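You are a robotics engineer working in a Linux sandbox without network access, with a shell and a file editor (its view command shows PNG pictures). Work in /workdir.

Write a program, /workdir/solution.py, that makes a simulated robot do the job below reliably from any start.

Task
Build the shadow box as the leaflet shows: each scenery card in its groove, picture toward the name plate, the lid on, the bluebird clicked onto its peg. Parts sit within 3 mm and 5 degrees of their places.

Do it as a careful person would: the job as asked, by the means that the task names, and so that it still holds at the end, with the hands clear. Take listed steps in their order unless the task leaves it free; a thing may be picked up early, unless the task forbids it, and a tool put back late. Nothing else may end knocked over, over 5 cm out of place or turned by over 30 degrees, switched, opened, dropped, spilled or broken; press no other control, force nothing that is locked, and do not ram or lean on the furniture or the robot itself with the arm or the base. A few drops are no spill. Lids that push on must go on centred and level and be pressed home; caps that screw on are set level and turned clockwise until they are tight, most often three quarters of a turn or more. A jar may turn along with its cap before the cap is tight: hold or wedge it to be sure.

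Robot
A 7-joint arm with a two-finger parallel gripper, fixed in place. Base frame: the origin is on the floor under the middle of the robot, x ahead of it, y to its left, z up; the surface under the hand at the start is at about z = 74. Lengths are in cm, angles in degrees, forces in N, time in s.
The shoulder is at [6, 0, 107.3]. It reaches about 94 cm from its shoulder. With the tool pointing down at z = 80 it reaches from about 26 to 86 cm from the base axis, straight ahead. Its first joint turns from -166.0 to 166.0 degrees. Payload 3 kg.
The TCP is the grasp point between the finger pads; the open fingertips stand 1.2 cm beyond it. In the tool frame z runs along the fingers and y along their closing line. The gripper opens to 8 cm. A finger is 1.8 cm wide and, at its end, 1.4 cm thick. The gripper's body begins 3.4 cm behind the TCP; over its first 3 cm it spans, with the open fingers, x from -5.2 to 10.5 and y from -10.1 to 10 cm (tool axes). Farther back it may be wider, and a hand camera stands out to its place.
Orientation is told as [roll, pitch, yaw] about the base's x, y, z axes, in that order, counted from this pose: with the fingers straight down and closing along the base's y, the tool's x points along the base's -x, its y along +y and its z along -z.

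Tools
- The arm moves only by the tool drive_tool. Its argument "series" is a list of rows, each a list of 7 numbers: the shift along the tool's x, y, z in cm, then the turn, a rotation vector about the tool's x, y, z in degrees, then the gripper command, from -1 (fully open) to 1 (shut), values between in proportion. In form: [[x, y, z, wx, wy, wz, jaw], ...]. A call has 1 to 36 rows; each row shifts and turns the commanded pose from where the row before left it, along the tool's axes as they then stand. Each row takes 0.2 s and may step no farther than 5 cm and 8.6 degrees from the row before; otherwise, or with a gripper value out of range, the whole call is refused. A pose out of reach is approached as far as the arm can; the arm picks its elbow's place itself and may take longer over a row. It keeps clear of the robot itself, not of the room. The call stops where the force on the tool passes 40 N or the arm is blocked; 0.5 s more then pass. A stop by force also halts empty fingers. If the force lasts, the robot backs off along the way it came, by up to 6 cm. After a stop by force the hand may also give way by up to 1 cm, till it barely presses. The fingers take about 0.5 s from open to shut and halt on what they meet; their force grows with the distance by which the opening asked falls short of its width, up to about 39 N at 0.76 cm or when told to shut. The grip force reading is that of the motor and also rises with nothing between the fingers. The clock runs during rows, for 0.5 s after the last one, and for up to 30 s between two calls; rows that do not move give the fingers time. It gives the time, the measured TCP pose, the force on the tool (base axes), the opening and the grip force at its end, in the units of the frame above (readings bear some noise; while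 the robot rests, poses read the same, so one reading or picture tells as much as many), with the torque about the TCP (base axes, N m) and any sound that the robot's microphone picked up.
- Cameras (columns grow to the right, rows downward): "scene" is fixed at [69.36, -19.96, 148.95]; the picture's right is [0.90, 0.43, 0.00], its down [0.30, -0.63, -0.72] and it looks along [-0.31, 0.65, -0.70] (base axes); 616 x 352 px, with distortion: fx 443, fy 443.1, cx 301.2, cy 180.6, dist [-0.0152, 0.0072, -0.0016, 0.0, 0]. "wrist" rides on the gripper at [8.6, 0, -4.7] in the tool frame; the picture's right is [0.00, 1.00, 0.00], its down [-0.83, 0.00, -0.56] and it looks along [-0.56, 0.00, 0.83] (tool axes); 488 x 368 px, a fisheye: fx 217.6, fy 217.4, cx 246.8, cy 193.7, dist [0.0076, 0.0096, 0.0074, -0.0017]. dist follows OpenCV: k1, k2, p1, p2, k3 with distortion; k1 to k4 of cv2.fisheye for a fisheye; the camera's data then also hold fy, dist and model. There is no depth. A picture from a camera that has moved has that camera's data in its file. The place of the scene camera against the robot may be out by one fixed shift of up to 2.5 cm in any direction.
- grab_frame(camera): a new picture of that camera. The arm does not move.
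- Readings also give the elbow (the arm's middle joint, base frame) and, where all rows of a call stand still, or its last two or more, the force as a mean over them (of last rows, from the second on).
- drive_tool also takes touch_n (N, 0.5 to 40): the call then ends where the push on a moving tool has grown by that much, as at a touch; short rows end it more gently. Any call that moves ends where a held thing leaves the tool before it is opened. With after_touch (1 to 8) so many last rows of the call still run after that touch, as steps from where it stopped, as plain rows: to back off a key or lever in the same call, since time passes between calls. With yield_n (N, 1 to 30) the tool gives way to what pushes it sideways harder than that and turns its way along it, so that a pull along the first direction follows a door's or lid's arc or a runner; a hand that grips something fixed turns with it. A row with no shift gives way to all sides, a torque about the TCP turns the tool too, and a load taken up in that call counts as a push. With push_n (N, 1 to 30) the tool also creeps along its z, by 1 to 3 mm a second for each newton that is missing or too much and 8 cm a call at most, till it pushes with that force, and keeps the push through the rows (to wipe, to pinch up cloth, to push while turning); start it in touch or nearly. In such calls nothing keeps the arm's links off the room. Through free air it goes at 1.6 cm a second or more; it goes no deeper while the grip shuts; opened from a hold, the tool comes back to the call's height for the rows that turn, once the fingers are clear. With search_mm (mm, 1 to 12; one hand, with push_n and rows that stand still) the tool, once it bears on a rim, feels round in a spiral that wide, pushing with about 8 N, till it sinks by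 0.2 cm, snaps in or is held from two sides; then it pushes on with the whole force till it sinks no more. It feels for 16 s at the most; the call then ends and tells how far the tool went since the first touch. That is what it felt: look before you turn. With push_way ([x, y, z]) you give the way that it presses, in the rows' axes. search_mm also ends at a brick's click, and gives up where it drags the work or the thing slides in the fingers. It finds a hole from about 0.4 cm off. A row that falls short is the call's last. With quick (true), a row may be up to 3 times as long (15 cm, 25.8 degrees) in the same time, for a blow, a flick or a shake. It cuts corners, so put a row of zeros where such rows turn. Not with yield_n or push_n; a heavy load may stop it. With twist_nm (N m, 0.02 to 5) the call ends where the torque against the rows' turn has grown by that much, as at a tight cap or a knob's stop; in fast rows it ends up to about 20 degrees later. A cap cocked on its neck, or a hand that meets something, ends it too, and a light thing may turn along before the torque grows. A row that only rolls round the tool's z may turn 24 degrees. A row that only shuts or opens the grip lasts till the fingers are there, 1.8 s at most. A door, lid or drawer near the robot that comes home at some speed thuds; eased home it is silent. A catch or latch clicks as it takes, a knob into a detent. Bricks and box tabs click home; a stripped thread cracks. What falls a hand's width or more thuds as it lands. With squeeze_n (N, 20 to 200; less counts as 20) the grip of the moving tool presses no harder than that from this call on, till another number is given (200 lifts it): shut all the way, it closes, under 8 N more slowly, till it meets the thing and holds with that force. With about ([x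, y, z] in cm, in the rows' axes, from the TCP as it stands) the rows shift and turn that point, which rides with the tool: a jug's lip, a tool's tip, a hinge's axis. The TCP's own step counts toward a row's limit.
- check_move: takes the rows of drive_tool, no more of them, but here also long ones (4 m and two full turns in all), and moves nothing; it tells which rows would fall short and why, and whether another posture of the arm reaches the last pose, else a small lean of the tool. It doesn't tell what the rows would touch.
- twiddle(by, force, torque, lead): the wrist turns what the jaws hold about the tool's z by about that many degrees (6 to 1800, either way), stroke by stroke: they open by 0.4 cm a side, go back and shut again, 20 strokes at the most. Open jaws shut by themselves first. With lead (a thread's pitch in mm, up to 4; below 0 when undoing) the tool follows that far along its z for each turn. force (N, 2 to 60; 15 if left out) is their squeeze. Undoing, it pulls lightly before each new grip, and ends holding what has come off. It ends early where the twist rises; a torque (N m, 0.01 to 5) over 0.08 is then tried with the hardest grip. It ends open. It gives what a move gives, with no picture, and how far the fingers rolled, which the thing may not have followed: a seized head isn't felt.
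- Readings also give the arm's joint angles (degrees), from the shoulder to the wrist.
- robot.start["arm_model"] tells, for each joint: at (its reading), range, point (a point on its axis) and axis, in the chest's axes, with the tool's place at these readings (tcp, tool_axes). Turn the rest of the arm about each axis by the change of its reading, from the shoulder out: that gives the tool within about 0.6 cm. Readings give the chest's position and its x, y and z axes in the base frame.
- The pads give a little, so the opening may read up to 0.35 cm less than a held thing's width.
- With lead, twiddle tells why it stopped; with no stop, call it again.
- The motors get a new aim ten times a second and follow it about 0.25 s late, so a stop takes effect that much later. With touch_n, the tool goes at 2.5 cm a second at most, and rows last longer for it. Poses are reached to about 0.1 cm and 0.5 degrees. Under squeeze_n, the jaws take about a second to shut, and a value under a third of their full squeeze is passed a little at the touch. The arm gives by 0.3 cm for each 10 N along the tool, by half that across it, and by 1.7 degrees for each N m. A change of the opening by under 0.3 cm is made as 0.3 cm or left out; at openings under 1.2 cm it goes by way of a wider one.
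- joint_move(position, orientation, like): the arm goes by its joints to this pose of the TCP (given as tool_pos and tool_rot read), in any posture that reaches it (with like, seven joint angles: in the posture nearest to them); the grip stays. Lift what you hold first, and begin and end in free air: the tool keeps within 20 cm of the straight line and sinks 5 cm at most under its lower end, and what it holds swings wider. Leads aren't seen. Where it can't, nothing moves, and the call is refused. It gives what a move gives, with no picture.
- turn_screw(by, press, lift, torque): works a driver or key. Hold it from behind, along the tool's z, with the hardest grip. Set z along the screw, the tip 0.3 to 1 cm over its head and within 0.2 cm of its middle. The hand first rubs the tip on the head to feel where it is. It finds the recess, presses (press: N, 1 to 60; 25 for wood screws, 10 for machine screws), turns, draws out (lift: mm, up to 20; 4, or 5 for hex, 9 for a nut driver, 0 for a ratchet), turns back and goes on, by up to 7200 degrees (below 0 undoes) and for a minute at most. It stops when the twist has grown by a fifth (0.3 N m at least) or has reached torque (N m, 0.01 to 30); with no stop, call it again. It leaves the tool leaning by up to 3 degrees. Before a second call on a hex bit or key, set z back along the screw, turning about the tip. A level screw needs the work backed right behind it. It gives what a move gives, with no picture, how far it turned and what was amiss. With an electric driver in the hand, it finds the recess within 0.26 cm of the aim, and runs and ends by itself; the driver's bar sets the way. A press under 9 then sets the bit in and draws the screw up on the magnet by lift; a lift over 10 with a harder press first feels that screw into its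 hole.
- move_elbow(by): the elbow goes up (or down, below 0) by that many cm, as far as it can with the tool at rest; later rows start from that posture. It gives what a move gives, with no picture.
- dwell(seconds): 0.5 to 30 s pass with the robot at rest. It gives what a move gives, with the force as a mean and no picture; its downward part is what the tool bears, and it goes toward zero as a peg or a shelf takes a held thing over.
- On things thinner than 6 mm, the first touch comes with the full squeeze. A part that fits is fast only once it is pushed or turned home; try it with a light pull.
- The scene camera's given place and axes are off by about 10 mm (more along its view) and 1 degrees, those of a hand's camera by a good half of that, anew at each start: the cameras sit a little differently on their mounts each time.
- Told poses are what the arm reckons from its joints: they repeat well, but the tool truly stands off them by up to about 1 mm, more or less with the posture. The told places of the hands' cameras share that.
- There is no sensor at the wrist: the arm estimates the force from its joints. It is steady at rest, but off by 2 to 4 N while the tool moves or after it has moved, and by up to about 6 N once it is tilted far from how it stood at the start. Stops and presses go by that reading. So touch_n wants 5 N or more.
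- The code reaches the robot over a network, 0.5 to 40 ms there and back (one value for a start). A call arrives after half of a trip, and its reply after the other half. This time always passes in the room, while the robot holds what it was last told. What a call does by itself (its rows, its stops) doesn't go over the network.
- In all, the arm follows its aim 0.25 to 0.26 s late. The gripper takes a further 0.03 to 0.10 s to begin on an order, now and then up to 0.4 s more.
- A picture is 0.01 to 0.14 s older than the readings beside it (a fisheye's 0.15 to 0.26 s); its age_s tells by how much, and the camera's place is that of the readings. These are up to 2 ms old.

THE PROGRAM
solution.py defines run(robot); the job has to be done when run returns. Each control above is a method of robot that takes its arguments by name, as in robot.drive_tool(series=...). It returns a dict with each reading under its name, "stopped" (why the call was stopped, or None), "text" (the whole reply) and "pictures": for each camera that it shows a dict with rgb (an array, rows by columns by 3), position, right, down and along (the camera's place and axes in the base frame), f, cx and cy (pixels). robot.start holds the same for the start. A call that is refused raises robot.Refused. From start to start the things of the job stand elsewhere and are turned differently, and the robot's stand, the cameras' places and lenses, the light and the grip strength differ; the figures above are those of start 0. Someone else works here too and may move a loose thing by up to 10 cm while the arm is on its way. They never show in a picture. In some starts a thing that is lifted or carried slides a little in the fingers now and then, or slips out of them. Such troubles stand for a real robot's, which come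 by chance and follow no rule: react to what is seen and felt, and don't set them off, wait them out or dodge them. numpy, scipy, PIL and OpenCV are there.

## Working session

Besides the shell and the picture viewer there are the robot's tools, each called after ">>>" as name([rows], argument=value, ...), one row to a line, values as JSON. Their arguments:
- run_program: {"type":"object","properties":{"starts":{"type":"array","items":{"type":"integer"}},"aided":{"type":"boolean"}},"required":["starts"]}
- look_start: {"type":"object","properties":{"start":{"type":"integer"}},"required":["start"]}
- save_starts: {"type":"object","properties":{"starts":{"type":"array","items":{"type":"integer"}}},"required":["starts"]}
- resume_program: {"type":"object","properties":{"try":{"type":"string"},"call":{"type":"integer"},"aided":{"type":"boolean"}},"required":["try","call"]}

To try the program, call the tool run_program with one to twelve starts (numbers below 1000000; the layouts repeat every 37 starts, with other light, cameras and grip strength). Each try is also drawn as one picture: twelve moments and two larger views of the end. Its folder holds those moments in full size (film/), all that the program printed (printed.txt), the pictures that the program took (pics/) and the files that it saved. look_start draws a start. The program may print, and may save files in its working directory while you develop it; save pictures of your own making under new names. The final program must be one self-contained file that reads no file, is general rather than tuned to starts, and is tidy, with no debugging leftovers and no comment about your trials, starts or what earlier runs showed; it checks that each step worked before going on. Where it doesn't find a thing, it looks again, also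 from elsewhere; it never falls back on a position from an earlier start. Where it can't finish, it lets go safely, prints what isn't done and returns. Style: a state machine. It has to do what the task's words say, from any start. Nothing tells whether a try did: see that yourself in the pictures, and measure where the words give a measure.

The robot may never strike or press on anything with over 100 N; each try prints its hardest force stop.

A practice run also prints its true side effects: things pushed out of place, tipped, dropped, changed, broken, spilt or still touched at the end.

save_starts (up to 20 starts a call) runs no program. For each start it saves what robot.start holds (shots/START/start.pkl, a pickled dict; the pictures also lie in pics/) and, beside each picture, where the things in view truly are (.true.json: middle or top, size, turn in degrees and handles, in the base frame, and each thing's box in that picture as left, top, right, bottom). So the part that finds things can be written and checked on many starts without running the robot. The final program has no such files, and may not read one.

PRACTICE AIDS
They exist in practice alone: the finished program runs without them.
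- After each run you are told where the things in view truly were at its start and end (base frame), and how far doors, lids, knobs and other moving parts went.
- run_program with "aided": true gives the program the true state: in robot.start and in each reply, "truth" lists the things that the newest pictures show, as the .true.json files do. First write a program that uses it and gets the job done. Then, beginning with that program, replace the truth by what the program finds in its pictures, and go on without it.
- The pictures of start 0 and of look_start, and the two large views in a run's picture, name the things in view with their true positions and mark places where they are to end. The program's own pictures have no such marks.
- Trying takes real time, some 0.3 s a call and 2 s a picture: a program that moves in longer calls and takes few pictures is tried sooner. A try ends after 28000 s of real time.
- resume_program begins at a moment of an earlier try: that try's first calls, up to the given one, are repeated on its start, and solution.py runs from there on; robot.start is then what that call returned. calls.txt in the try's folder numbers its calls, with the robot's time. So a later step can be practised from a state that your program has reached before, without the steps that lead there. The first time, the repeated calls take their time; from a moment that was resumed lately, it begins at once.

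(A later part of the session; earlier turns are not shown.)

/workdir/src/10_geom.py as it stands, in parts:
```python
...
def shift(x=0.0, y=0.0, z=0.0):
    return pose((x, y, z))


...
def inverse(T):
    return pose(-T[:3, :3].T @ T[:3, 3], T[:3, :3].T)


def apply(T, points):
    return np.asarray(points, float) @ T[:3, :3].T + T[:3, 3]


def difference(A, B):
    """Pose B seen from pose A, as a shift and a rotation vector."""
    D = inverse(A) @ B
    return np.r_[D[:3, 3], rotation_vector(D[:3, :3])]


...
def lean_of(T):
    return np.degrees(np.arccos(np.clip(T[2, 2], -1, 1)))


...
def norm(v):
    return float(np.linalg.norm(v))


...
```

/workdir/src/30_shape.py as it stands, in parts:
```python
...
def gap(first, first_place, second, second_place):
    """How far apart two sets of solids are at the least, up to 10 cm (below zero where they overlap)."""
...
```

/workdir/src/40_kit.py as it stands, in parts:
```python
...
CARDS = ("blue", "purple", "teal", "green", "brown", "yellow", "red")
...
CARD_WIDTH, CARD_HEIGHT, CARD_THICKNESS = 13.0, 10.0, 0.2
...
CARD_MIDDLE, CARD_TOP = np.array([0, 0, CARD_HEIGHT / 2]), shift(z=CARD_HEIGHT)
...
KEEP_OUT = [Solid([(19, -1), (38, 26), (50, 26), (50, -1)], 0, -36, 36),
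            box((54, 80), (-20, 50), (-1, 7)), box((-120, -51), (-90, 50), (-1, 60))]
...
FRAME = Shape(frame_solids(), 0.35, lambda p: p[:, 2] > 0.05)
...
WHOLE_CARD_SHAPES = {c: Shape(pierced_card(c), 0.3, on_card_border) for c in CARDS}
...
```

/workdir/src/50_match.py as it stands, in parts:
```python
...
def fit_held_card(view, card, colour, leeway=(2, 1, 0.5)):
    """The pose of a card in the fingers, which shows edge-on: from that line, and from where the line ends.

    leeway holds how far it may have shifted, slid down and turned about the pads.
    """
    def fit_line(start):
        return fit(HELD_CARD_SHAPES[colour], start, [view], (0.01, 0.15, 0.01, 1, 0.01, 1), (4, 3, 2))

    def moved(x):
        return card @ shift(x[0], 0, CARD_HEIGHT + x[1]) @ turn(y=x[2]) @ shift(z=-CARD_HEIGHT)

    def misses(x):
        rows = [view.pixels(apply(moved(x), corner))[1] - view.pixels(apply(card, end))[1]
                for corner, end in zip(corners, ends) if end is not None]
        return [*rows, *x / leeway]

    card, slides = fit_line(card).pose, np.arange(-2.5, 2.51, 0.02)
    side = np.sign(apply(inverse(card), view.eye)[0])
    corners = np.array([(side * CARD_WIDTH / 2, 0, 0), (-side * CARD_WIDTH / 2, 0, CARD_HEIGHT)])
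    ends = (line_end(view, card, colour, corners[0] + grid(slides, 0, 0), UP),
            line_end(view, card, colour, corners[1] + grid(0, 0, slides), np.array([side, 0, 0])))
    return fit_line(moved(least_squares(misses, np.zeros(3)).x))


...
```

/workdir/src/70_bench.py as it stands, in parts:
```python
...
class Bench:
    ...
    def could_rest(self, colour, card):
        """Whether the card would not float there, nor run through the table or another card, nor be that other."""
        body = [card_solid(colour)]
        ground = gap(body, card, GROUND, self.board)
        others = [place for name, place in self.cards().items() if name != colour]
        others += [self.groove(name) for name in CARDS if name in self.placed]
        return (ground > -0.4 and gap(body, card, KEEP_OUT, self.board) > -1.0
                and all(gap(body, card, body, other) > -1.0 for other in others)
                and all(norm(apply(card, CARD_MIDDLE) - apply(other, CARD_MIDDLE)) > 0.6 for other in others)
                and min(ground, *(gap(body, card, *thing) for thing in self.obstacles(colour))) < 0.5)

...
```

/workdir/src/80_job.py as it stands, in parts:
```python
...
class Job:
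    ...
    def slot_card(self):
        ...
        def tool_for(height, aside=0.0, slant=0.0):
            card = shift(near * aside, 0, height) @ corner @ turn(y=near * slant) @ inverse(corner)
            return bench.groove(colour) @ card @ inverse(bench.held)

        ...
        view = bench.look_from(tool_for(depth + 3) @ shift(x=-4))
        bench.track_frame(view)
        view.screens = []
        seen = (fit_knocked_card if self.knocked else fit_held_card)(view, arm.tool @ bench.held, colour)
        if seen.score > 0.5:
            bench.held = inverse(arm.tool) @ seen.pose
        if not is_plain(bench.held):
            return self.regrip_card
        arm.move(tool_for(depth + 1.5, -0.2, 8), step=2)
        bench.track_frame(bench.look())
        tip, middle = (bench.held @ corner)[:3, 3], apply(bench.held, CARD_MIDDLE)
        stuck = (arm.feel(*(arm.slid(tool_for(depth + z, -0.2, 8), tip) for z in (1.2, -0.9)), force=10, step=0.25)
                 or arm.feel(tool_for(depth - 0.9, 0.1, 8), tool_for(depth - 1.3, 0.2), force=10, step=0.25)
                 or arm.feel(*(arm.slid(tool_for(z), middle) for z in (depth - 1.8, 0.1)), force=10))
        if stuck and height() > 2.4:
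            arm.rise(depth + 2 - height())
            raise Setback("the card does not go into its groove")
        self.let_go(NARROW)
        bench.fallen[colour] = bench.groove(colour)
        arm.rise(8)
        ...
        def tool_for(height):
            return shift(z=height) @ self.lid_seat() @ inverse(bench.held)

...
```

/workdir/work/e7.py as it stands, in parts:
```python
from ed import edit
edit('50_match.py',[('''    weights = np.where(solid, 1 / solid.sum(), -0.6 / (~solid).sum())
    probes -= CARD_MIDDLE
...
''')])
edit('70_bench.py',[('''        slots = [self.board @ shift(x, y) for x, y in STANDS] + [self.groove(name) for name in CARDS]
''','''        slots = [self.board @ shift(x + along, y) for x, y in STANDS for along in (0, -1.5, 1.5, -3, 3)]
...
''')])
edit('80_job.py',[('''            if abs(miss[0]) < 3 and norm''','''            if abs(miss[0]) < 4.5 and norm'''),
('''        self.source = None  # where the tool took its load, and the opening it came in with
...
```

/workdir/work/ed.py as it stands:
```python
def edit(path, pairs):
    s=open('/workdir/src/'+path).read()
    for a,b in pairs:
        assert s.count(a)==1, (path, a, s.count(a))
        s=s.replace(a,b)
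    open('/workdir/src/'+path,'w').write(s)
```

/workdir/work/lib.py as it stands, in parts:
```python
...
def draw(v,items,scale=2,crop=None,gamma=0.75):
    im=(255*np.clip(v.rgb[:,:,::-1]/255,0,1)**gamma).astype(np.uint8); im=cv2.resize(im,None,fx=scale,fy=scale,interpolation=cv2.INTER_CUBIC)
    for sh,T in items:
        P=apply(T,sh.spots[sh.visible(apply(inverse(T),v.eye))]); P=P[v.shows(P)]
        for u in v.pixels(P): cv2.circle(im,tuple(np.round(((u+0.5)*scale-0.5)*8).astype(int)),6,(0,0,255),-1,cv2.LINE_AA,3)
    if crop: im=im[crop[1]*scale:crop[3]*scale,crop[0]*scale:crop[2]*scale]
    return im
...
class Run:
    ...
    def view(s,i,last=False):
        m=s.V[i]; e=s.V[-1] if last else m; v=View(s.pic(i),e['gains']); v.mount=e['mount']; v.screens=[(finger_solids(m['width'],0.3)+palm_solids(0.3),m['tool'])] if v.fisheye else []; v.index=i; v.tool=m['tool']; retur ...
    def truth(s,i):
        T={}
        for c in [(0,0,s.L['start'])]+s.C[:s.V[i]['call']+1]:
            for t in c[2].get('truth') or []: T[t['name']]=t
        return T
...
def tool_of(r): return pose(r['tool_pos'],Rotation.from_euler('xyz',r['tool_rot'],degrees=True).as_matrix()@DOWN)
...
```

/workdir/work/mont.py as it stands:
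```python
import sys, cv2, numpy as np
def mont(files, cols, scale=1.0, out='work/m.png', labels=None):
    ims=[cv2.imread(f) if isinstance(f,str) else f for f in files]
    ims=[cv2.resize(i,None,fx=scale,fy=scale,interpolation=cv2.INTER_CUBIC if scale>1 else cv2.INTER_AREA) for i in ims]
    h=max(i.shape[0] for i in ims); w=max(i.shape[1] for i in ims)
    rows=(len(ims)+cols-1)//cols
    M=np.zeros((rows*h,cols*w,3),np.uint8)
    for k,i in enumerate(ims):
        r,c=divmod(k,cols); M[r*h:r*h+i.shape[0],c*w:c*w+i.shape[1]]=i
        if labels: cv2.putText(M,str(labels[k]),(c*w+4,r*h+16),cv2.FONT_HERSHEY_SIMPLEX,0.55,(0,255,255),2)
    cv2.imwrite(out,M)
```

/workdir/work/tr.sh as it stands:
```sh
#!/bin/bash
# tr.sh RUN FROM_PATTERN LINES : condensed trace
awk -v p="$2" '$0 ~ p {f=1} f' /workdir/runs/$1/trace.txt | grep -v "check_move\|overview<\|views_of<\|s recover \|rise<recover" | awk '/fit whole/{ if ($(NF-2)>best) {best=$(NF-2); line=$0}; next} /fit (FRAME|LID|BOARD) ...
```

```bash
cd /workdir/work; cat > t64.py <<'E'
from lib import *
import re
for name in sys.argv[1:]:
    r=Run(name); C=r.C
    for k,(st,n,blob) in enumerate(r.L['states']):
        if st!='slot_card': continue
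        n1=r.L['states'][k+1][1]; nxt=r.L['states'][k+1][0]
        vs=[i for i,m in enumerate(r.V) if n<=m['call']<n1]
        if len(vs)!=2: continue
        m=r.V[vs[1]]; col=CARDS[len(m['placed'])]; T=r.truth(vs[1]); t=T.get(col+' scenery card'); f=T.get('shadow box frame')
        fr=m['frame']; ax=fr[:3,0]; near=np.sign(apply(inverse(fr),(6,0,107))[0])
        e=((np.array(t['centre'])-f['centre'])@ax-(apply(m['tool']@m['held'],CARD_MIDDLE)-fr[:3,3])@ax)*near
        s=''
        for c in C[m['call']+1:n1]:
            if 'feel' in c[3]:
                card=inverse(fr)@tool_of(c[2])@m['held']; A=apply(card,(near*6.5,0,0))
                s+=' [%s%.2f %.1f %.1f F%.0f]'%('T ' if c[2]['stopped'] else '',near*A[0]-6.5,A[2]-11.7,lean_of(card),norm(c[2]['contact_force']))
        print(name[-7:],col[:4],'cam%+d'%(near*np.sign(m['held'][0,0])),'e %.2f'%e,nxt[:5],s[:150])
E
python3 t64.py 033_start7 033_start9 033_start12
```

```text
_start7 blue cam+1 e -0.17 check  [-0.26 -0.9 7.8 F2] [0.12 -1.3 0.2 F1] [0.05 -10.2 0.2 F2]
_start7 purp cam+1 e 0.27 check  [-0.34 -0.9 8.2 F2] [0.26 -1.4 0.3 F3] [-0.14 -10.1 0.3 F6]
_start7 teal cam+1 e -0.16 check  [-0.23 -0.9 8.1 F2] [0.26 -1.2 0.1 F2] [0.01 -10.1 0.1 F2]
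_start7 gree cam+1 e 0.40 recov  [T -0.26 -0.2 7.3 F4] [T -0.25 -0.2 7.4 F3]
_start7 gree cam+1 e 0.09 check  [-0.23 -0.8 7.8 F2] [0.15 -1.3 0.5 F1] [-0.08 -10.1 0.1 F2]
_start7 brow cam+1 e -0.45 recov  [-0.24 -0.9 7.9 F2] [T 0.47 -0.8 1.3 F1] [T 0.56 -0.7 0.4 F5]
_start7 brow cam+1 e 0.16 check  [-0.29 -0.9 7.7 F2] [0.17 -1.3 0.3 F2] [-0.06 -10.2 0.1 F2]
_start7 yell cam+1 e 0.70 recov  [T -0.31 0.0 8.0 F2] [T -0.29 -0.0 8.0 F1]
_start7 yell cam+1 e 0.08 check  [-0.19 -0.9 8.1 F1] [0.19 -1.3 0.2 F2] [-0.04 -10.1 0.2 F1]
_start7 red cam+1 e 0.15 check  [-0.13 -0.8 7.9 F1] [0.22 -1.4 0.2 F1] [-0.06 -10.2 0.3 F2]
_start9 blue cam+1 e -0.22 recov  [-0.16 -1.0 7.9 F2] [T 0.23 -1.1 4.1 F2]
_start9 blue cam-1 e -0.24 check  [-0.23 -0.9 7.8 F2] [0.23 -1.3 0.4 F2] [-0.07 -10.0 0.4 F5]
_start9 purp cam+1 e 0.24 recov  [T -0.23 -0.1 7.7 F2] [T -0.32 -0.2 8.2 F3]
_start9 purp cam+1 e 0.09 check  [-0.14 -1.0 7.9 F0] [0.27 -1.3 0.1 F2] [-0.10 -9.9 0.3 F3]
_start9 teal cam+1 e -0.25 check  [-0.19 -0.9 8.1 F2] [0.27 -1.3 0.1 F1] [0.09 -10.1 0.2 F3]
_start9 gree cam+1 e 0.27 recov  [T -0.29 -0.3 7.8 F2] [-0.18 -0.5 7.6 F8] [0.02 -1.2 0.8 F11] [T -0.28 -1.1 1.2 F4] [T -0.50 -1.2 1.4 F3] [T -0.45 -1.2 1.2 F6]
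_start9 gree cam+1 e 0.13 check  [-0.23 -0.9 7.9 F3] [0.19 -1.3 0.3 F2] [-0.14 -10.1 0.4 F2]
_start9 brow cam+1 e -0.52 recov  [-0.24 -0.9 8.0 F3] [T 0.23 -0.6 2.1 F1] [T 0.43 -0.7 1.2 F2]
_start9 brow cam+1 e 0.13 check  [-0.19 -0.9 8.0 F1] [0.16 -1.3 0.3 F2] [-0.02 -10.0 0.3 F3]
_start9 yell cam+1 e 0.78 recov  [T -0.18 -0.0 7.5 F2] [T -0.30 -0.2 8.0 F2]
_start9 yell cam+1 e 0.15 check  [-0.15 -0.9 7.8 F2] [0.08 -1.4 0.5 F1] [0.06 -10.0 0.4 F2]
_start9 red cam+1 e 0.12 check  [-0.19 -1.0 7.8 F2] [0.28 -1.3 0.4 F1] [0.00 -10.1 0.4 F2]
start12 blue cam-1 e 0.12 check  [-0.09 -0.9 7.7 F2] [0.10 -1.4 0.3 F3] [0.09 -10.1 0.2 F3]
start12 purp cam-1 e -0.35 check  [-0.09 -1.0 8.3 F2] [T 0.33 -0.9 2.3 F2] [0.37 -1.4 0.5 F2] [T 0.12 -10.0 0.4 F4] [0.10 -10.0 0.4 F6]
start12 teal cam-1 e 0.16 check  [-0.17 -0.9 8.2 F2] [0.25 -1.3 0.1 F3] [0.11 -10.1 0.5 F5]
start12 gree cam+1 e -0.23 check  [-0.13 -0.9 7.8 F2] [0.20 -1.3 0.3 F2] [-0.00 -10.1 0.5 F6]
start12 brow cam+1 e 0.63 recov  [T -0.23 0.0 7.6 F4] [T -0.13 -0.1 7.5 F1]
start12 brow cam+1 e -0.17 check  [-0.23 -0.9 7.9 F3] [0.22 -1.3 0.2 F3] [T 0.01 -9.5 0.2 F2] [T 0.01 -9.5 0.1 F3]
start12 yell cam-1 e -0.66 recov  [-0.08 -0.9 8.2 F2] [T 0.35 -0.7 2.8 F5] [T 0.43 -0.6 1.8 F1]
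start12 yell cam-1 e -0.16 check  [-0.09 -0.8 8.0 F3] [0.24 -1.3 0.2 F1] [0.07 -10.0 0.1 F7]
start12 red cam+1 e 0.01 check  [-0.15 -0.9 7.6 F3] [0.16 -1.3 0.0 F2] [0.07 -10.1 0.1 F2]
```

```bash
cd /workdir; work/tr.sh 033_start9 'regrip_card blue' 44 | cut -c1-190; cd work; python3 - <<'E'
from lib import *
r=Run('033_start9')
for i in range(11,22):
    m=r.V[i]; t=r.truth(i)['blue scenery card']; print(i,m['where'][:30],t['centre'],t['yaw'],t['tilt'],apply(inverse(m['tool']),t['centre']))
E
```

```text
== [3] regrip_card blue @32
#34 64s regrip_card 25r  p[34.13, 29.34, 88.56] r[-0.3, -12.0, 135.0] F[-1.0, -1.0, 0.5] w0.16 q7 -111.1  
#35 68s feel<regrip_card 19r {t: 8.0} p[34.2, 29.43, 84.61] r[-0.3, -12.0, 135.0] F[-1.0, -1.7, 0.1] w0.16 q7 -117.2 TOUCH@16
#36 69s feel<regrip_card 6r {t: 8.0} p[34.19, 29.44, 84.6] r[-0.3, -12.0, 135.0] F[-0.4, 0.2, 0.7] w0.16 q7 -117.2 TOUCH@3
#37 71s grip<let_go<regrip_card 5r {sq: 200} p[34.19, 29.44, 84.61] r[-0.2, -12.0, 135.0] F[0.0, -0.2, -0.7] w1.26 q7 -117.1  
#38 73s regrip_card 7r  p[31.32, 32.22, 84.14] r[0.0, 0.1, 134.7] F[0.5, -1.7, 0.4] w1.26 q7 -83.7  
#39 75s grip<shut_on<regrip_card 7r {sq: 20} p[31.32, 32.22, 84.15] r[0.0, 0.1, 134.7] F[0.9, -1.6, 0.8] w0.19 q7 -83.8  
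#40 77s grip<shut_on<regrip_card 5r {sq: 200} p[31.32, 32.22, 84.15] r[0.0, 0.1, 134.7] F[0.9, -1.7, 0.8] w0.19 q7 -83.8  
== [4] slot_card blue @40
#41 80s slot_card 16r  p[31.07, 61.33, 98.85] r[0.1, 0.0, 134.6] F[-1.3, -2.8, 0.0] w0.19 q7 -66.5  
  fit FRAME v[13] fit_frame<track_frame<slot_card at [28.65 53.36 75.03] yaw -45.23 lean 0.01 moved [ 0.    0.   -0.   -0.   -0.01 -0.  ] score 0.74 n 1562
  fit held v[13] fit_line<fit_held_card<fit_held_card at [31.01 61.32 89.61] yaw -45.50 lean 0.21 moved [-0.   -0.03  0.    0.01  0.   -0.14] score 0.98 n 191
  fit held v[13] fit_line<fit_held_card<fit_held_card at [30.96 61.38 89.67] yaw -45.49 lean 0.21 moved [ 0. -0.  0. -0.  0.  0.] score 0.98 n 191
   HELD [-0.07 -0.03  0.06  0.    0.   -0.14] 0.98
ERR blue 0.25
#43 82s slot_card 5r  p[34.49, 57.81, 98.28] r[0.1, -7.8, 134.8] F[-1.4, -1.8, -1.0] w0.19 q7 -77.5  
  fit FRAME v[14] fit_frame<track_frame<slot_card at [28.66 53.37 74.99] yaw -45.25 lean 0.02 moved [ 0.   -0.   -0.01 -0.   -0.01 -0.  ] score 0.87 n 1201
#45 85s feel<slot_card 11r {t: 10} p[34.49, 57.78, 95.82] r[0.1, -7.8, 134.8] F[0.0, -1.6, 1.5] w0.19 q7 -77.8  
#46 87s feel<slot_card 10r {t: 10} p[34.3, 57.96, 95.32] r[-0.1, -4.0, 135.1] F[1.0, -1.4, 0.9] w0.0 q7 -74.3 stopped in row 6: the held thing left the tool; the commanded pose is now the me
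!! SETBACK slot_card blue stopped in row 6: the held thing left the tool; the commanded pose is now the measured one
blue: stopped in row 6: the held thing left the tool; the commanded pose is now the measured one
== [5] recover blue @46
  fit BOARD v[15, 16, 17] fitted<track_board<recover at [27.56 52.36 74.9 ] yaw -45.30 lean 0.09 moved [-0.08  0.02  0.03 -0.03  0.08 -0.03] score 0.94 n 1160
== [6] find_card blue @55
  fit whole blue v[18, 19, 20] close_sighting at [33.76 58.48 76.48] yaw -45.24 lean 0.34 moved [-0.01 -0.03  0.02 -0.12  0.23  0.22] score 0.81 n 254
== [7] lift_card blue @64
#66 121s lift_card 25r  p[33.78, 57.73, 89.82] r[10.7, 0.3, -45.3] F[-0.3, -1.0, 0.7] w2.37 q7 105.4  
#67 123s feel<lift_card 8r {t: 8.0} p[34.23, 58.24, 85.92] r[11.3, 0.6, -44.8] F[1.1, -0.6, 0.9] w2.37 q7 103.4  
#68 125s grip<lift_card 7r {sq: 20} p[34.19, 58.19, 85.92] r[10.7, 0.6, -44.9] F[-1.1, -2.2, 0.5] w0.38 q7 103.4  
#69 126s lift_card 3r  p[34.26, 58.28, 86.31] r[10.8, 0.5, -45.1] F[-1.1, -2.8, -2.5] w0.38 q7 103.9  
#70 128s grip<shut_on<lift_card 7r {sq: 20} p[34.23, 58.26, 86.36] r[10.8, 0.4, -45.1] F[-0.1, -3.2, -1.8] w0.37 q7 103.9  
#71 130s grip<shut_on<lift_card 5r {sq: 200} p[34.23, 58.26, 86.36] r[10.8, 0.4, -45.1] F[-0.3, -3.0, -1.8] w0.37 q7 104.0  
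#72 132s rise<lift_card 6r  p[34.18, 58.23, 89.23] r[10.7, 0.4, -45.1] F[-2.1, -2.2, -4.7] w0.26 q7 104.7  
== [8] slot_card blue @72
#73 134s slot_card 8r  p[36.54, 55.51, 99.19] r[0.9, -0.3, -45.2] F[-0.2, 0.7, -1.0] w0.16 q7 101.7  
  fit FRAME v[21] fit_frame<track_frame<slot_card at [30.53 55.76 74.99] yaw -46.29 lean 0.01 moved [-0.    0.    0.   -0.01  0.01 -0.  ] score 0.75 n 1622
!! SETBACK slot_card blue the frame is not where it was
blue: the frame is not where it was
== [9] recover blue @74
  fit BOARD v[22, 23, 24] fitted<track_board<recover at [27.57 52.32 74.92] yaw -45.24 lean 0.00 moved [ 0.04 -0.02  0.02 -0.    0.    0.05] score 0.93 n 1354
== [10] slot_card blue @84
#85 165s slot_card 36r  p[38.55, 57.83, 99.28] r[0.1, -0.2, -46.1] F[0.9, -0.7, -1.9] w0.13 q7 95.6  
#86 165s slot_card 1r  p[38.54, 57.84, 99.28] r[0.1, -0.2, -46.0] F[0.9, -0.7, -2.0] w0.13 q7 95.5  
  fit FRAME v[25] fit_frame<track_frame<slot_card at [30.51 55.73 74.97] yaw -46.38 lean 0.02 moved [-0.   -0.   -0.01 -0.01  0.01 -0.01] score 0.71 n 1552
11 pick_card [10.9, 84.2, 79.9] -45.0 0 [-1.07 -6.64 13.24]
12 pick_card [10.9, 84.2, 79.9] -45.0 0 [-1.49 -2.62 12.2 ]
13 slot_card [31.1, 61.3, 94.6] -45.0 0 [ 0.07 -0.01  4.29]
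14 slot_card [34.1, 58.2, 94.1] -45.0 8 [ 0.05 -0.01  4.23]
15 overview<recover [33.8, 58.5, 81.5] -45.0 0 [-28.06  14.11  24.27]
16 overview<recover [33.8, 58.5, 81.5] -45.0 0 [-7.8  -8.1  24.36]
17 overview<recover [33.8, 58.5, 81.5] -45.0 0 [21.27 -9.79 24.28]
18 views_of<close_sighting<search [33.8, 58.5, 81.5] -45.0 0 [-1.35  0.21 13.99]
19 views_of<close_sighting<search [33.8, 58.5, 81.5] -45.0 0 [-3.9   1.3  15.04]
20 views_of<close_sighting<search [33.8, 58.5, 81.5] -45.0 0 [-0.12 -2.59 14.44]
21 slot_card [36.2, 56.0, 94.7] -45.0 3 [0.54 0.05 4.52]
```

```bash
cd /workdir; grep -n 'whole blue' runs/033_start9/trace.txt | awk 'NR%2==0' | cut -c1-190 | sed 's/fit_loose_card<sight_card<close_sighting//; s/moved \[[^]]*\]//'; cd work; python3 - <<'E'
from lib import *
r=Run('033_start9')
s=pickle.loads(r.L['states'][7][2]); c=s['bench']['fallen']['blue']; f=s['bench']['frame']
print(difference(f@shift(0,7.2,1.55),c))
mont([draw(r.view(i),[(WHOLE_CARD_SHAPES['blue'],c)],2,(124,80,364,290)) for i in (18,19,20)],3,1,'a.png')
E
```

```text
102:  fit whole blue v[18, 19, 20]  at [37.4  62.04 75.31] yaw -47.63 lean 91.09  score 0.40 n 145
104:  fit whole blue v[18, 19, 20]  at [33.76 58.48 76.48] yaw -45.24 lean 0.34  score 0.81 n 254
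106:  fit whole blue v[18, 19, 20]  at [32.16 55.98 77.17] yaw 128.71 lean 1.42  score 0.37 n 428
108:  fit whole blue v[18, 19, 20]  at [30.53 55.63 76.16] yaw 133.89 lean 4.76  score 0.33 n 253
110:  fit whole blue v[18, 19, 20]  at [30.13 54.01 76.18] yaw -49.32 lean 12.19  score 0.14 n 274
112:  fit whole blue v[18, 19, 20]  at [32.43 46.46 75.86] yaw -134.75 lean 43.47  score 0.37 n 380
114:  fit whole blue v[18, 19, 20]  at [26.77 58.69 80.01] yaw 44.70 lean 88.07  score 0.38 n 294
116:  fit whole blue v[18, 19, 20]  at [29.91 53.88 76.2 ] yaw -46.17 lean 93.58  score 0.42 n 53
118:  fit whole blue v[18, 19, 20]  at [32.21 62.58 80.23] yaw -132.82 lean 90.62  score 0.62 n 428
120:  fit whole blue v[18, 19, 20]  at [36.51 60.64 69.23] yaw 128.35 lean 19.44  score 0.34 n 305
122:  fit whole blue v[18, 19, 20]  at [35.44 59.55 76.67] yaw -45.13 lean 10.89  score 0.68 n 328
124:  fit whole blue v[18, 19, 20]  at [35.44 58.7  76.49] yaw 137.10 lean 8.00  score 0.48 n 477
126:  fit whole blue v[18, 19, 20]  at [35.86 59.1  76.66] yaw -44.74 lean 10.83  score 0.53 n 455
[ 0.4   1.96  0.17 10.88  0.46  0.1 ]
```

View /workdir/work/a.png

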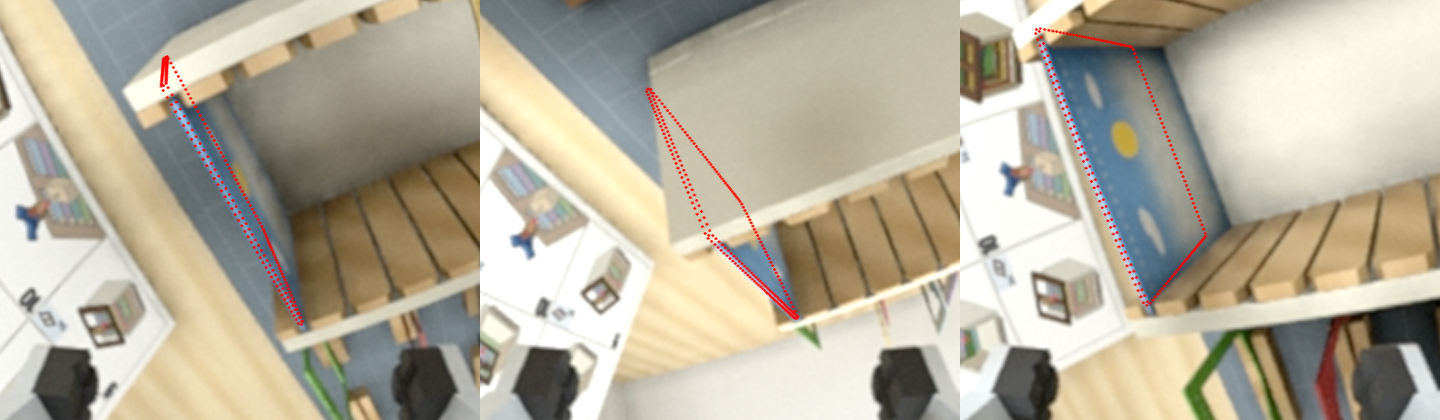

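```bash
cd /workdir; sed -n '/^def distance_to/,/^class Shape/p' src/30_shape.py; sed -n 1,40p src/30_shape.py; cat src/10_geom.py | grep -A1 '^def '
```

```text
def distance_to(solids, points):
    """About how far the nearest of the points is from the solids."""
    return min(np.linalg.norm(np.maximum(points @ s.normals.T - s.offsets, 0), axis=1).min() for s in solids)


def paint(solids, eye, rays, up):
    """The colour that each ray should meet (NaN where it misses), lit from above."""
    depth, colours = np.full(len(rays), np.inf), np.full((len(rays), 3), np.nan)
    for solid in solids:
        enter, leave, face = solid.span(eye, rays)
        hit = (enter > 0) & (enter < leave) & (enter < depth - 1e-6)
        lit = solid.colours * (0.65 + 0.35 * (solid.normals @ up))[:, None]
        depth[hit], colours[hit] = enter[hit], lit[face[hit]]
    return colours


class Shape:

# ---------------------------------------------------------------- shapes


class Solid:
    """A convex prism: a polygon drawn out along one axis."""

    def __init__(self, polygon, axis, low, high, colour=(0, 0, 0)):
        polygon = np.asarray(polygon, float)
        n = len(polygon)
        self.colour = colour
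        self.corners = np.vstack([np.insert(polygon, axis, level, axis=1) for level in (low, high)])
        step = np.roll(polygon, -1, 0) - polygon
        outward = np.c_[step[:, 1], -step[:, 0]] / np.linalg.norm(step, axis=1)[:, None]
        outward *= np.sign(np.sum(outward * (polygon - polygon.mean(0)), 1))[:, None]
        self.normals = np.vstack([np.insert(outward, axis, 0, axis=1), -np.eye(3)[axis], np.eye(3)[axis]])
        self.offsets = np.r_[np.sum(outward * polygon, 1), -low, high]
        i, j = np.arange(n), (np.arange(n) + 1) % n
        self.edges = np.r_[np.c_[i, j], np.c_[i + n, j + n], np.c_[j, j + n]]
        self.faces = np.r_[np.c_[i, 0 * i + n], np.c_[i, 0 * i + n + 1], np.c_[i, j]]
        self.colours = np.tile(np.array(colour, float), (n + 2, 1))

    def coat(self, direction, colour):
        """Gives the face that looks in this direction a colour of its own."""
        self.colours[self.normals @ direction > 0.99] = colour
        return self

    def span(self, eye, offsets):
        """Where the lines eye + t * offsets enter and leave the solid, and the face of entry."""
        slope = self.normals @ offsets.T
        slope[np.abs(slope) < 1e-9] = 1e-9
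        t = (self.offsets - self.normals @ eye)[:, None] / slope
        entries = np.where(slope < 0, t, -np.inf)
        return entries.max(0), np.where(slope > 0, t, np.inf).min(0), entries.argmax(0)


def box(x, y, z, colour=(0, 0, 0)):
    x, y, z = sorted(x), sorted(y), sorted(z)
    return Solid([(x[0], y[0]), (x[1], y[0]), (x[1], y[1]), (x[0], y[1])], 2, z[0], z[1], colour)

def rotation(vector):
    return Rotation.from_rotvec(np.asarray(vector, float), degrees=True).as_matrix()
--
def rotation_vector(matrix):
    return Rotation.from_matrix(matrix).as_rotvec(degrees=True)
--
def pose(place=(0, 0, 0), axes=np.eye(3)):
    out = np.eye(4)
--
def shift(x=0.0, y=0.0, z=0.0):
    return pose((x, y, z))
--
def turn(x=0.0, y=0.0, z=0.0):
    return pose(axes=rotation((x, y, z)))
--
def flat(x, y, z, yaw):
    return shift(x, y, z) @ turn(z=yaw)
--
def nudge(six):
    return pose(six[:3], rotation(six[3:]))
--
def inverse(T):
    return pose(-T[:3, :3].T @ T[:3, 3], T[:3, :3].T)
--
def apply(T, points):
    return np.asarray(points, float) @ T[:3, :3].T + T[:3, 3]
--
def difference(A, B):
    """Pose B seen from pose A, as a shift and a rotation vector."""
--
def yaw_of(T):
    return np.degrees(np.arctan2(T[1, 0], T[0, 0]))
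--
def lean_of(T):
    return np.degrees(np.arccos(np.clip(T[2, 2], -1, 1)))
--
def upright(T):
    return flat(*T[:3, 3], yaw_of(T))
--
def wrap(angle):
    return (angle + 180) % 360 - 180
--
def norm(v):
    return float(np.linalg.norm(v))
--
def unit(v):
    return np.asarray(v) / norm(v)
--
def grid(xs, ys, zs):
    return np.stack(np.meshgrid(xs, ys, zs), -1).reshape(-1, 3)
```

```bash
cd /workdir; sed -n 40,95p src/30_shape.py; sed -n 1,98p src/20_view.py
```

```text
def cylinder(radius, low, high, colour, sides):
    angles = np.linspace(0, 2 * np.pi, sides, endpoint=False)
    return Solid(radius * np.c_[np.cos(angles), np.sin(angles)], 2, low, high, colour)


def corners_of(solids):
    return np.vstack([solid.corners for solid in solids])


def inside(solids, points):
    return np.any([np.max(points @ solid.normals.T - solid.offsets, 1) < 0 for solid in solids], axis=0)


def hidden(solids, eye, points, slack=0.03):
    """Which of the points lie behind or in one of the solids, seen from the eye."""
    offsets = points - eye
    length = np.linalg.norm(offsets, axis=-1)
    out = np.zeros(length.shape, bool)
    for solid in solids:
        enter, leave, _ = solid.span(eye, offsets)
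        out |= (np.minimum(leave, 1) - np.maximum(enter, 0)) * length > slack
    return out


def gap(first, first_place, second, second_place):
    """How far apart two sets of solids are at the least, up to 10 cm (below zero where they overlap)."""
    least, between = 10.0, inverse(second_place) @ first_place
    for a in first:
        corners, normals = apply(between, a.corners), a.normals @ between[:3, :3].T
        for b in second:
            if np.max((corners @ b.normals.T).min(0) - b.offsets) < least:
                axes = np.vstack([normals, -b.normals, np.cross(normals[:, None], b.normals).reshape(-1, 3)])
                lengths = np.linalg.norm(axes, axis=1)
                axes = (axes[lengths > 0.01] / lengths[lengths > 0.01, None]).T
                least = min(least, np.max((b.corners @ axes).min(0) - (corners @ axes).max(0)))
    return least


def distance_to(solids, points):
    """About how far the nearest of the points is from the solids."""
    return min(np.linalg.norm(np.maximum(points @ s.normals.T - s.offsets, 0), axis=1).min() for s in solids)


def paint(solids, eye, rays, up):
    """The colour that each ray should meet (NaN where it misses), lit from above."""
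    depth, colours = np.full(len(rays), np.inf), np.full((len(rays), 3), np.nan)
    for solid in solids:
        enter, leave, face = solid.span(eye, rays)
        hit = (enter > 0) & (enter < leave) & (enter < depth - 1e-6)
        lit = solid.colours * (0.65 + 0.35 * (solid.normals @ up))[:, None]
        depth[hit], colours[hit] = enter[hit], lit[face[hit]]
    return colours



# ---------------------------------------------------------------- cameras


class View:
    """One picture, with its lens and the told pose of its camera."""

    def __init__(self, picture, gains=1.0):
        axes = np.array([picture["right"], picture["down"], picture["along"]], float).T
        self.told = pose(picture["position"], Rotation.from_matrix(axes).as_matrix())
        self.focal = np.array([picture["f"], picture.get("fy", picture["f"])], float)
        self.centre = np.array([picture["cx"], picture["cy"]], float)
        self.dist = np.array(picture.get("dist", np.zeros(5)), float)
        self.fisheye = picture.get("model") == "fisheye"
        self.rgb = np.asarray(picture["rgb"])[:, :, :3].astype(np.float32) * np.float32(gains)
        self.mount = np.eye(4)  # the true camera as seen from the told one
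        self.screens = []  # (solids, pose) of what rides with the camera and hides things

    @property
    def camera(self):
        return self.told @ self.mount

    def lens(self, local):
        """Pixels of points given in the camera's axes."""
        x, y, z = local[..., 0], local[..., 1], local[..., 2]
        k = self.dist
        if self.fisheye:
            r = np.maximum(np.hypot(x, y), 1e-9)
            t = np.minimum(np.arctan2(r, z), 1.5)
            s = t * t
            scale = t * (1 + s * (k[0] + s * (k[1] + s * (k[2] + s * k[3])))) / r
            a, b = x * scale, y * scale
        else:
            z = np.maximum(z, 1e-3)
            x, y = np.clip(x / z, -3, 3), np.clip(y / z, -3, 3)
            s = x * x + y * y
            scale = 1 + s * (k[0] + s * (k[1] + s * k[4]))
            a = x * scale + 2 * k[2] * x * y + k[3] * (s + 2 * x * x)
            b = y * scale + k[2] * (s + 2 * y * y) + 2 * k[3] * x * y
        return np.stack([a, b], -1) * self.focal + self.centre

    @property
    def eye(self):
        return self.camera[:3, 3]

    def pixels(self, points):
        return self.lens(apply(inverse(self.camera), points))

    def rays(self, pixels):
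        """Unit directions, in the base frame, of the rays through these pixels."""
        pixels = np.asarray(pixels, float)
        aim = (pixels - self.centre) / self.focal
        guess = aim.copy()
        for _ in range(8):
            if self.fisheye:
                t = np.maximum(np.linalg.norm(guess, axis=-1, keepdims=True), 1e-9)
                local = np.concatenate([guess / t * np.sin(t), np.cos(t)], -1)
            else:
                local = np.concatenate([guess, np.ones_like(guess[..., :1])], -1)
            guess = guess + aim - (self.lens(local) - self.centre) / self.focal
        local /= np.linalg.norm(local, axis=-1, keepdims=True)
        return local @ self.camera[:3, :3].T

    def on_level(self, pixels, z):
        rays, eye = self.rays(pixels), self.eye
        return eye + rays * ((z - eye[2]) / np.minimum(rays[..., 2], -1e-3))[..., None]

    def shows(self, points, screens=()):
        """Which of the points lie in the picture with nothing known in front of them."""
        local = apply(inverse(self.camera), points.reshape(-1, 3))
        u, v = self.lens(local).T
        rows, columns = self.rgb.shape[:2]
        ok = (u > 3) & (u < columns - 4) & (v > 3) & (v < rows - 4)
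        ok &= local[:, 2] > 0.47 * np.linalg.norm(local, axis=1)
        for solids, place in [*self.screens, *screens]:
            back = inverse(place)
            ok[ok] = ~hidden(solids, apply(back, self.eye), apply(back, points.reshape(-1, 3)[ok]))
        return ok.reshape(points.shape[:-1])

    def sample(self, pixels, image=None):
        image = self.rgb if image is None else image
        spots = np.asarray(pixels, np.float32).reshape(-1, 2)
        count = len(spots)
        spots = np.pad(spots, ((0, 512 - count % 512), (0, 0))).reshape(-1, 512, 2)
        values = cv2.remap(image, spots, None, cv2.INTER_LINEAR, borderMode=cv2.BORDER_REPLICATE)
        return values.reshape(-1, *image.shape[2:])[:count].reshape(*np.shape(pixels)[:-1], *image.shape[2:])



def tint(rgb):
    """Colour as two log ratios and a lightly weighted brightness, so that shade counts little."""
    r, g, b = np.moveaxis(np.log(np.asarray(rgb, np.float32) + 12), -1, 0)
    return np.stack([r - g, b - g, 0.1 * (r + g + b)], -1)


def unlikeness(rgb, colour):
    return np.linalg.norm(tint(rgb) - tint(colour), axis=-1)
```

```bash
cd /workdir; python3 - <<'E'
import sys; sys.path.insert(0,'work')
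from ed import edit
edit('70_bench.py',[("""        return (ground > -0.4 and gap(body, card, KEEP_OUT, self.board) > -1.0
""","""        return (ground > -0.4 and gap(body, card, FRAME.solids, self.frame) > -0.35
                and gap(body, card, KEEP_OUT, self.board) > -1.0
"""),("nor run through the table or another card, nor be that other.","nor run through another thing, nor be another card.")])
edit('80_job.py',[("tool_for(depth + 1.5, -0.2, 8)","tool_for(depth + 1.5, -0.3, 8)"),("tool_for(depth + z, -0.2, 8)","tool_for(depth + z, -0.3, 8)")])
edit('50_match.py',[("""    corners = np.array([(side * CARD_WIDTH / 2, 0, 0), (-side * CARD_WIDTH / 2, 0, CARD_HEIGHT)])
""","""    half = CARD_WIDTH / 2 - 0.08  # the very tip of the line is too faint to show
    corners = np.array([(side * half, 0, 0), (-side * half, 0, CARD_HEIGHT)])
""")])
E
cd work; python3 - <<'E'
from lib import *
r=Run('032_start5')
print([(i,s[0]) for i,s in enumerate(r.L['states'])][:14])
k=[i for i,s in enumerate(r.L['states']) if s[0]=='lift_card'][0]
s=pickle.loads(r.L['states'][k][2]); c=s['bench']['fallen']['blue']; b=s['bench']['board']
print(k,apply(inverse(b),apply(c,CARD_MIDDLE)),(inverse(b)@c)[:3,:3],lean_of(c))
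vs=[i for i,m in enumerate(r.V) if 'views_of' in m['where']][:3]; print(r.truth(vs[-1])['blue scenery card'])
mont([draw(r.view(i),[(WHOLE_CARD_SHAPES['blue'],c)],1) for i in vs],3,1,'a.png')
E
```

```text
[(0, 'survey'), (1, 'pick_card'), (2, 'slot_card'), (3, 'regrip_card'), (4, 'slot_card'), (5, 'recover'), (6, 'find_card'), (7, 'lift_card'), (8, 'pinch_card'), (9, 'pick_card'), (10, 'slot_card'), (11, 'check_card'), (12, 'pick_card'), (13, 'slot_card')]
7 [20.97 -6.31  1.07] [[ 1.   -0.   -0.01]
 [ 0.01  0.19  0.98]
 [-0.   -0.98  0.19]] 78.92949898608865
{'name': 'blue scenery card', 'centre': [56.5, 24.9, 76.0], 'size': [13.0, 0.2, 10.0], 'yaw': -46.0, 'tilt': 79, 'foot_top_z': [74.9, 77.1]}
```

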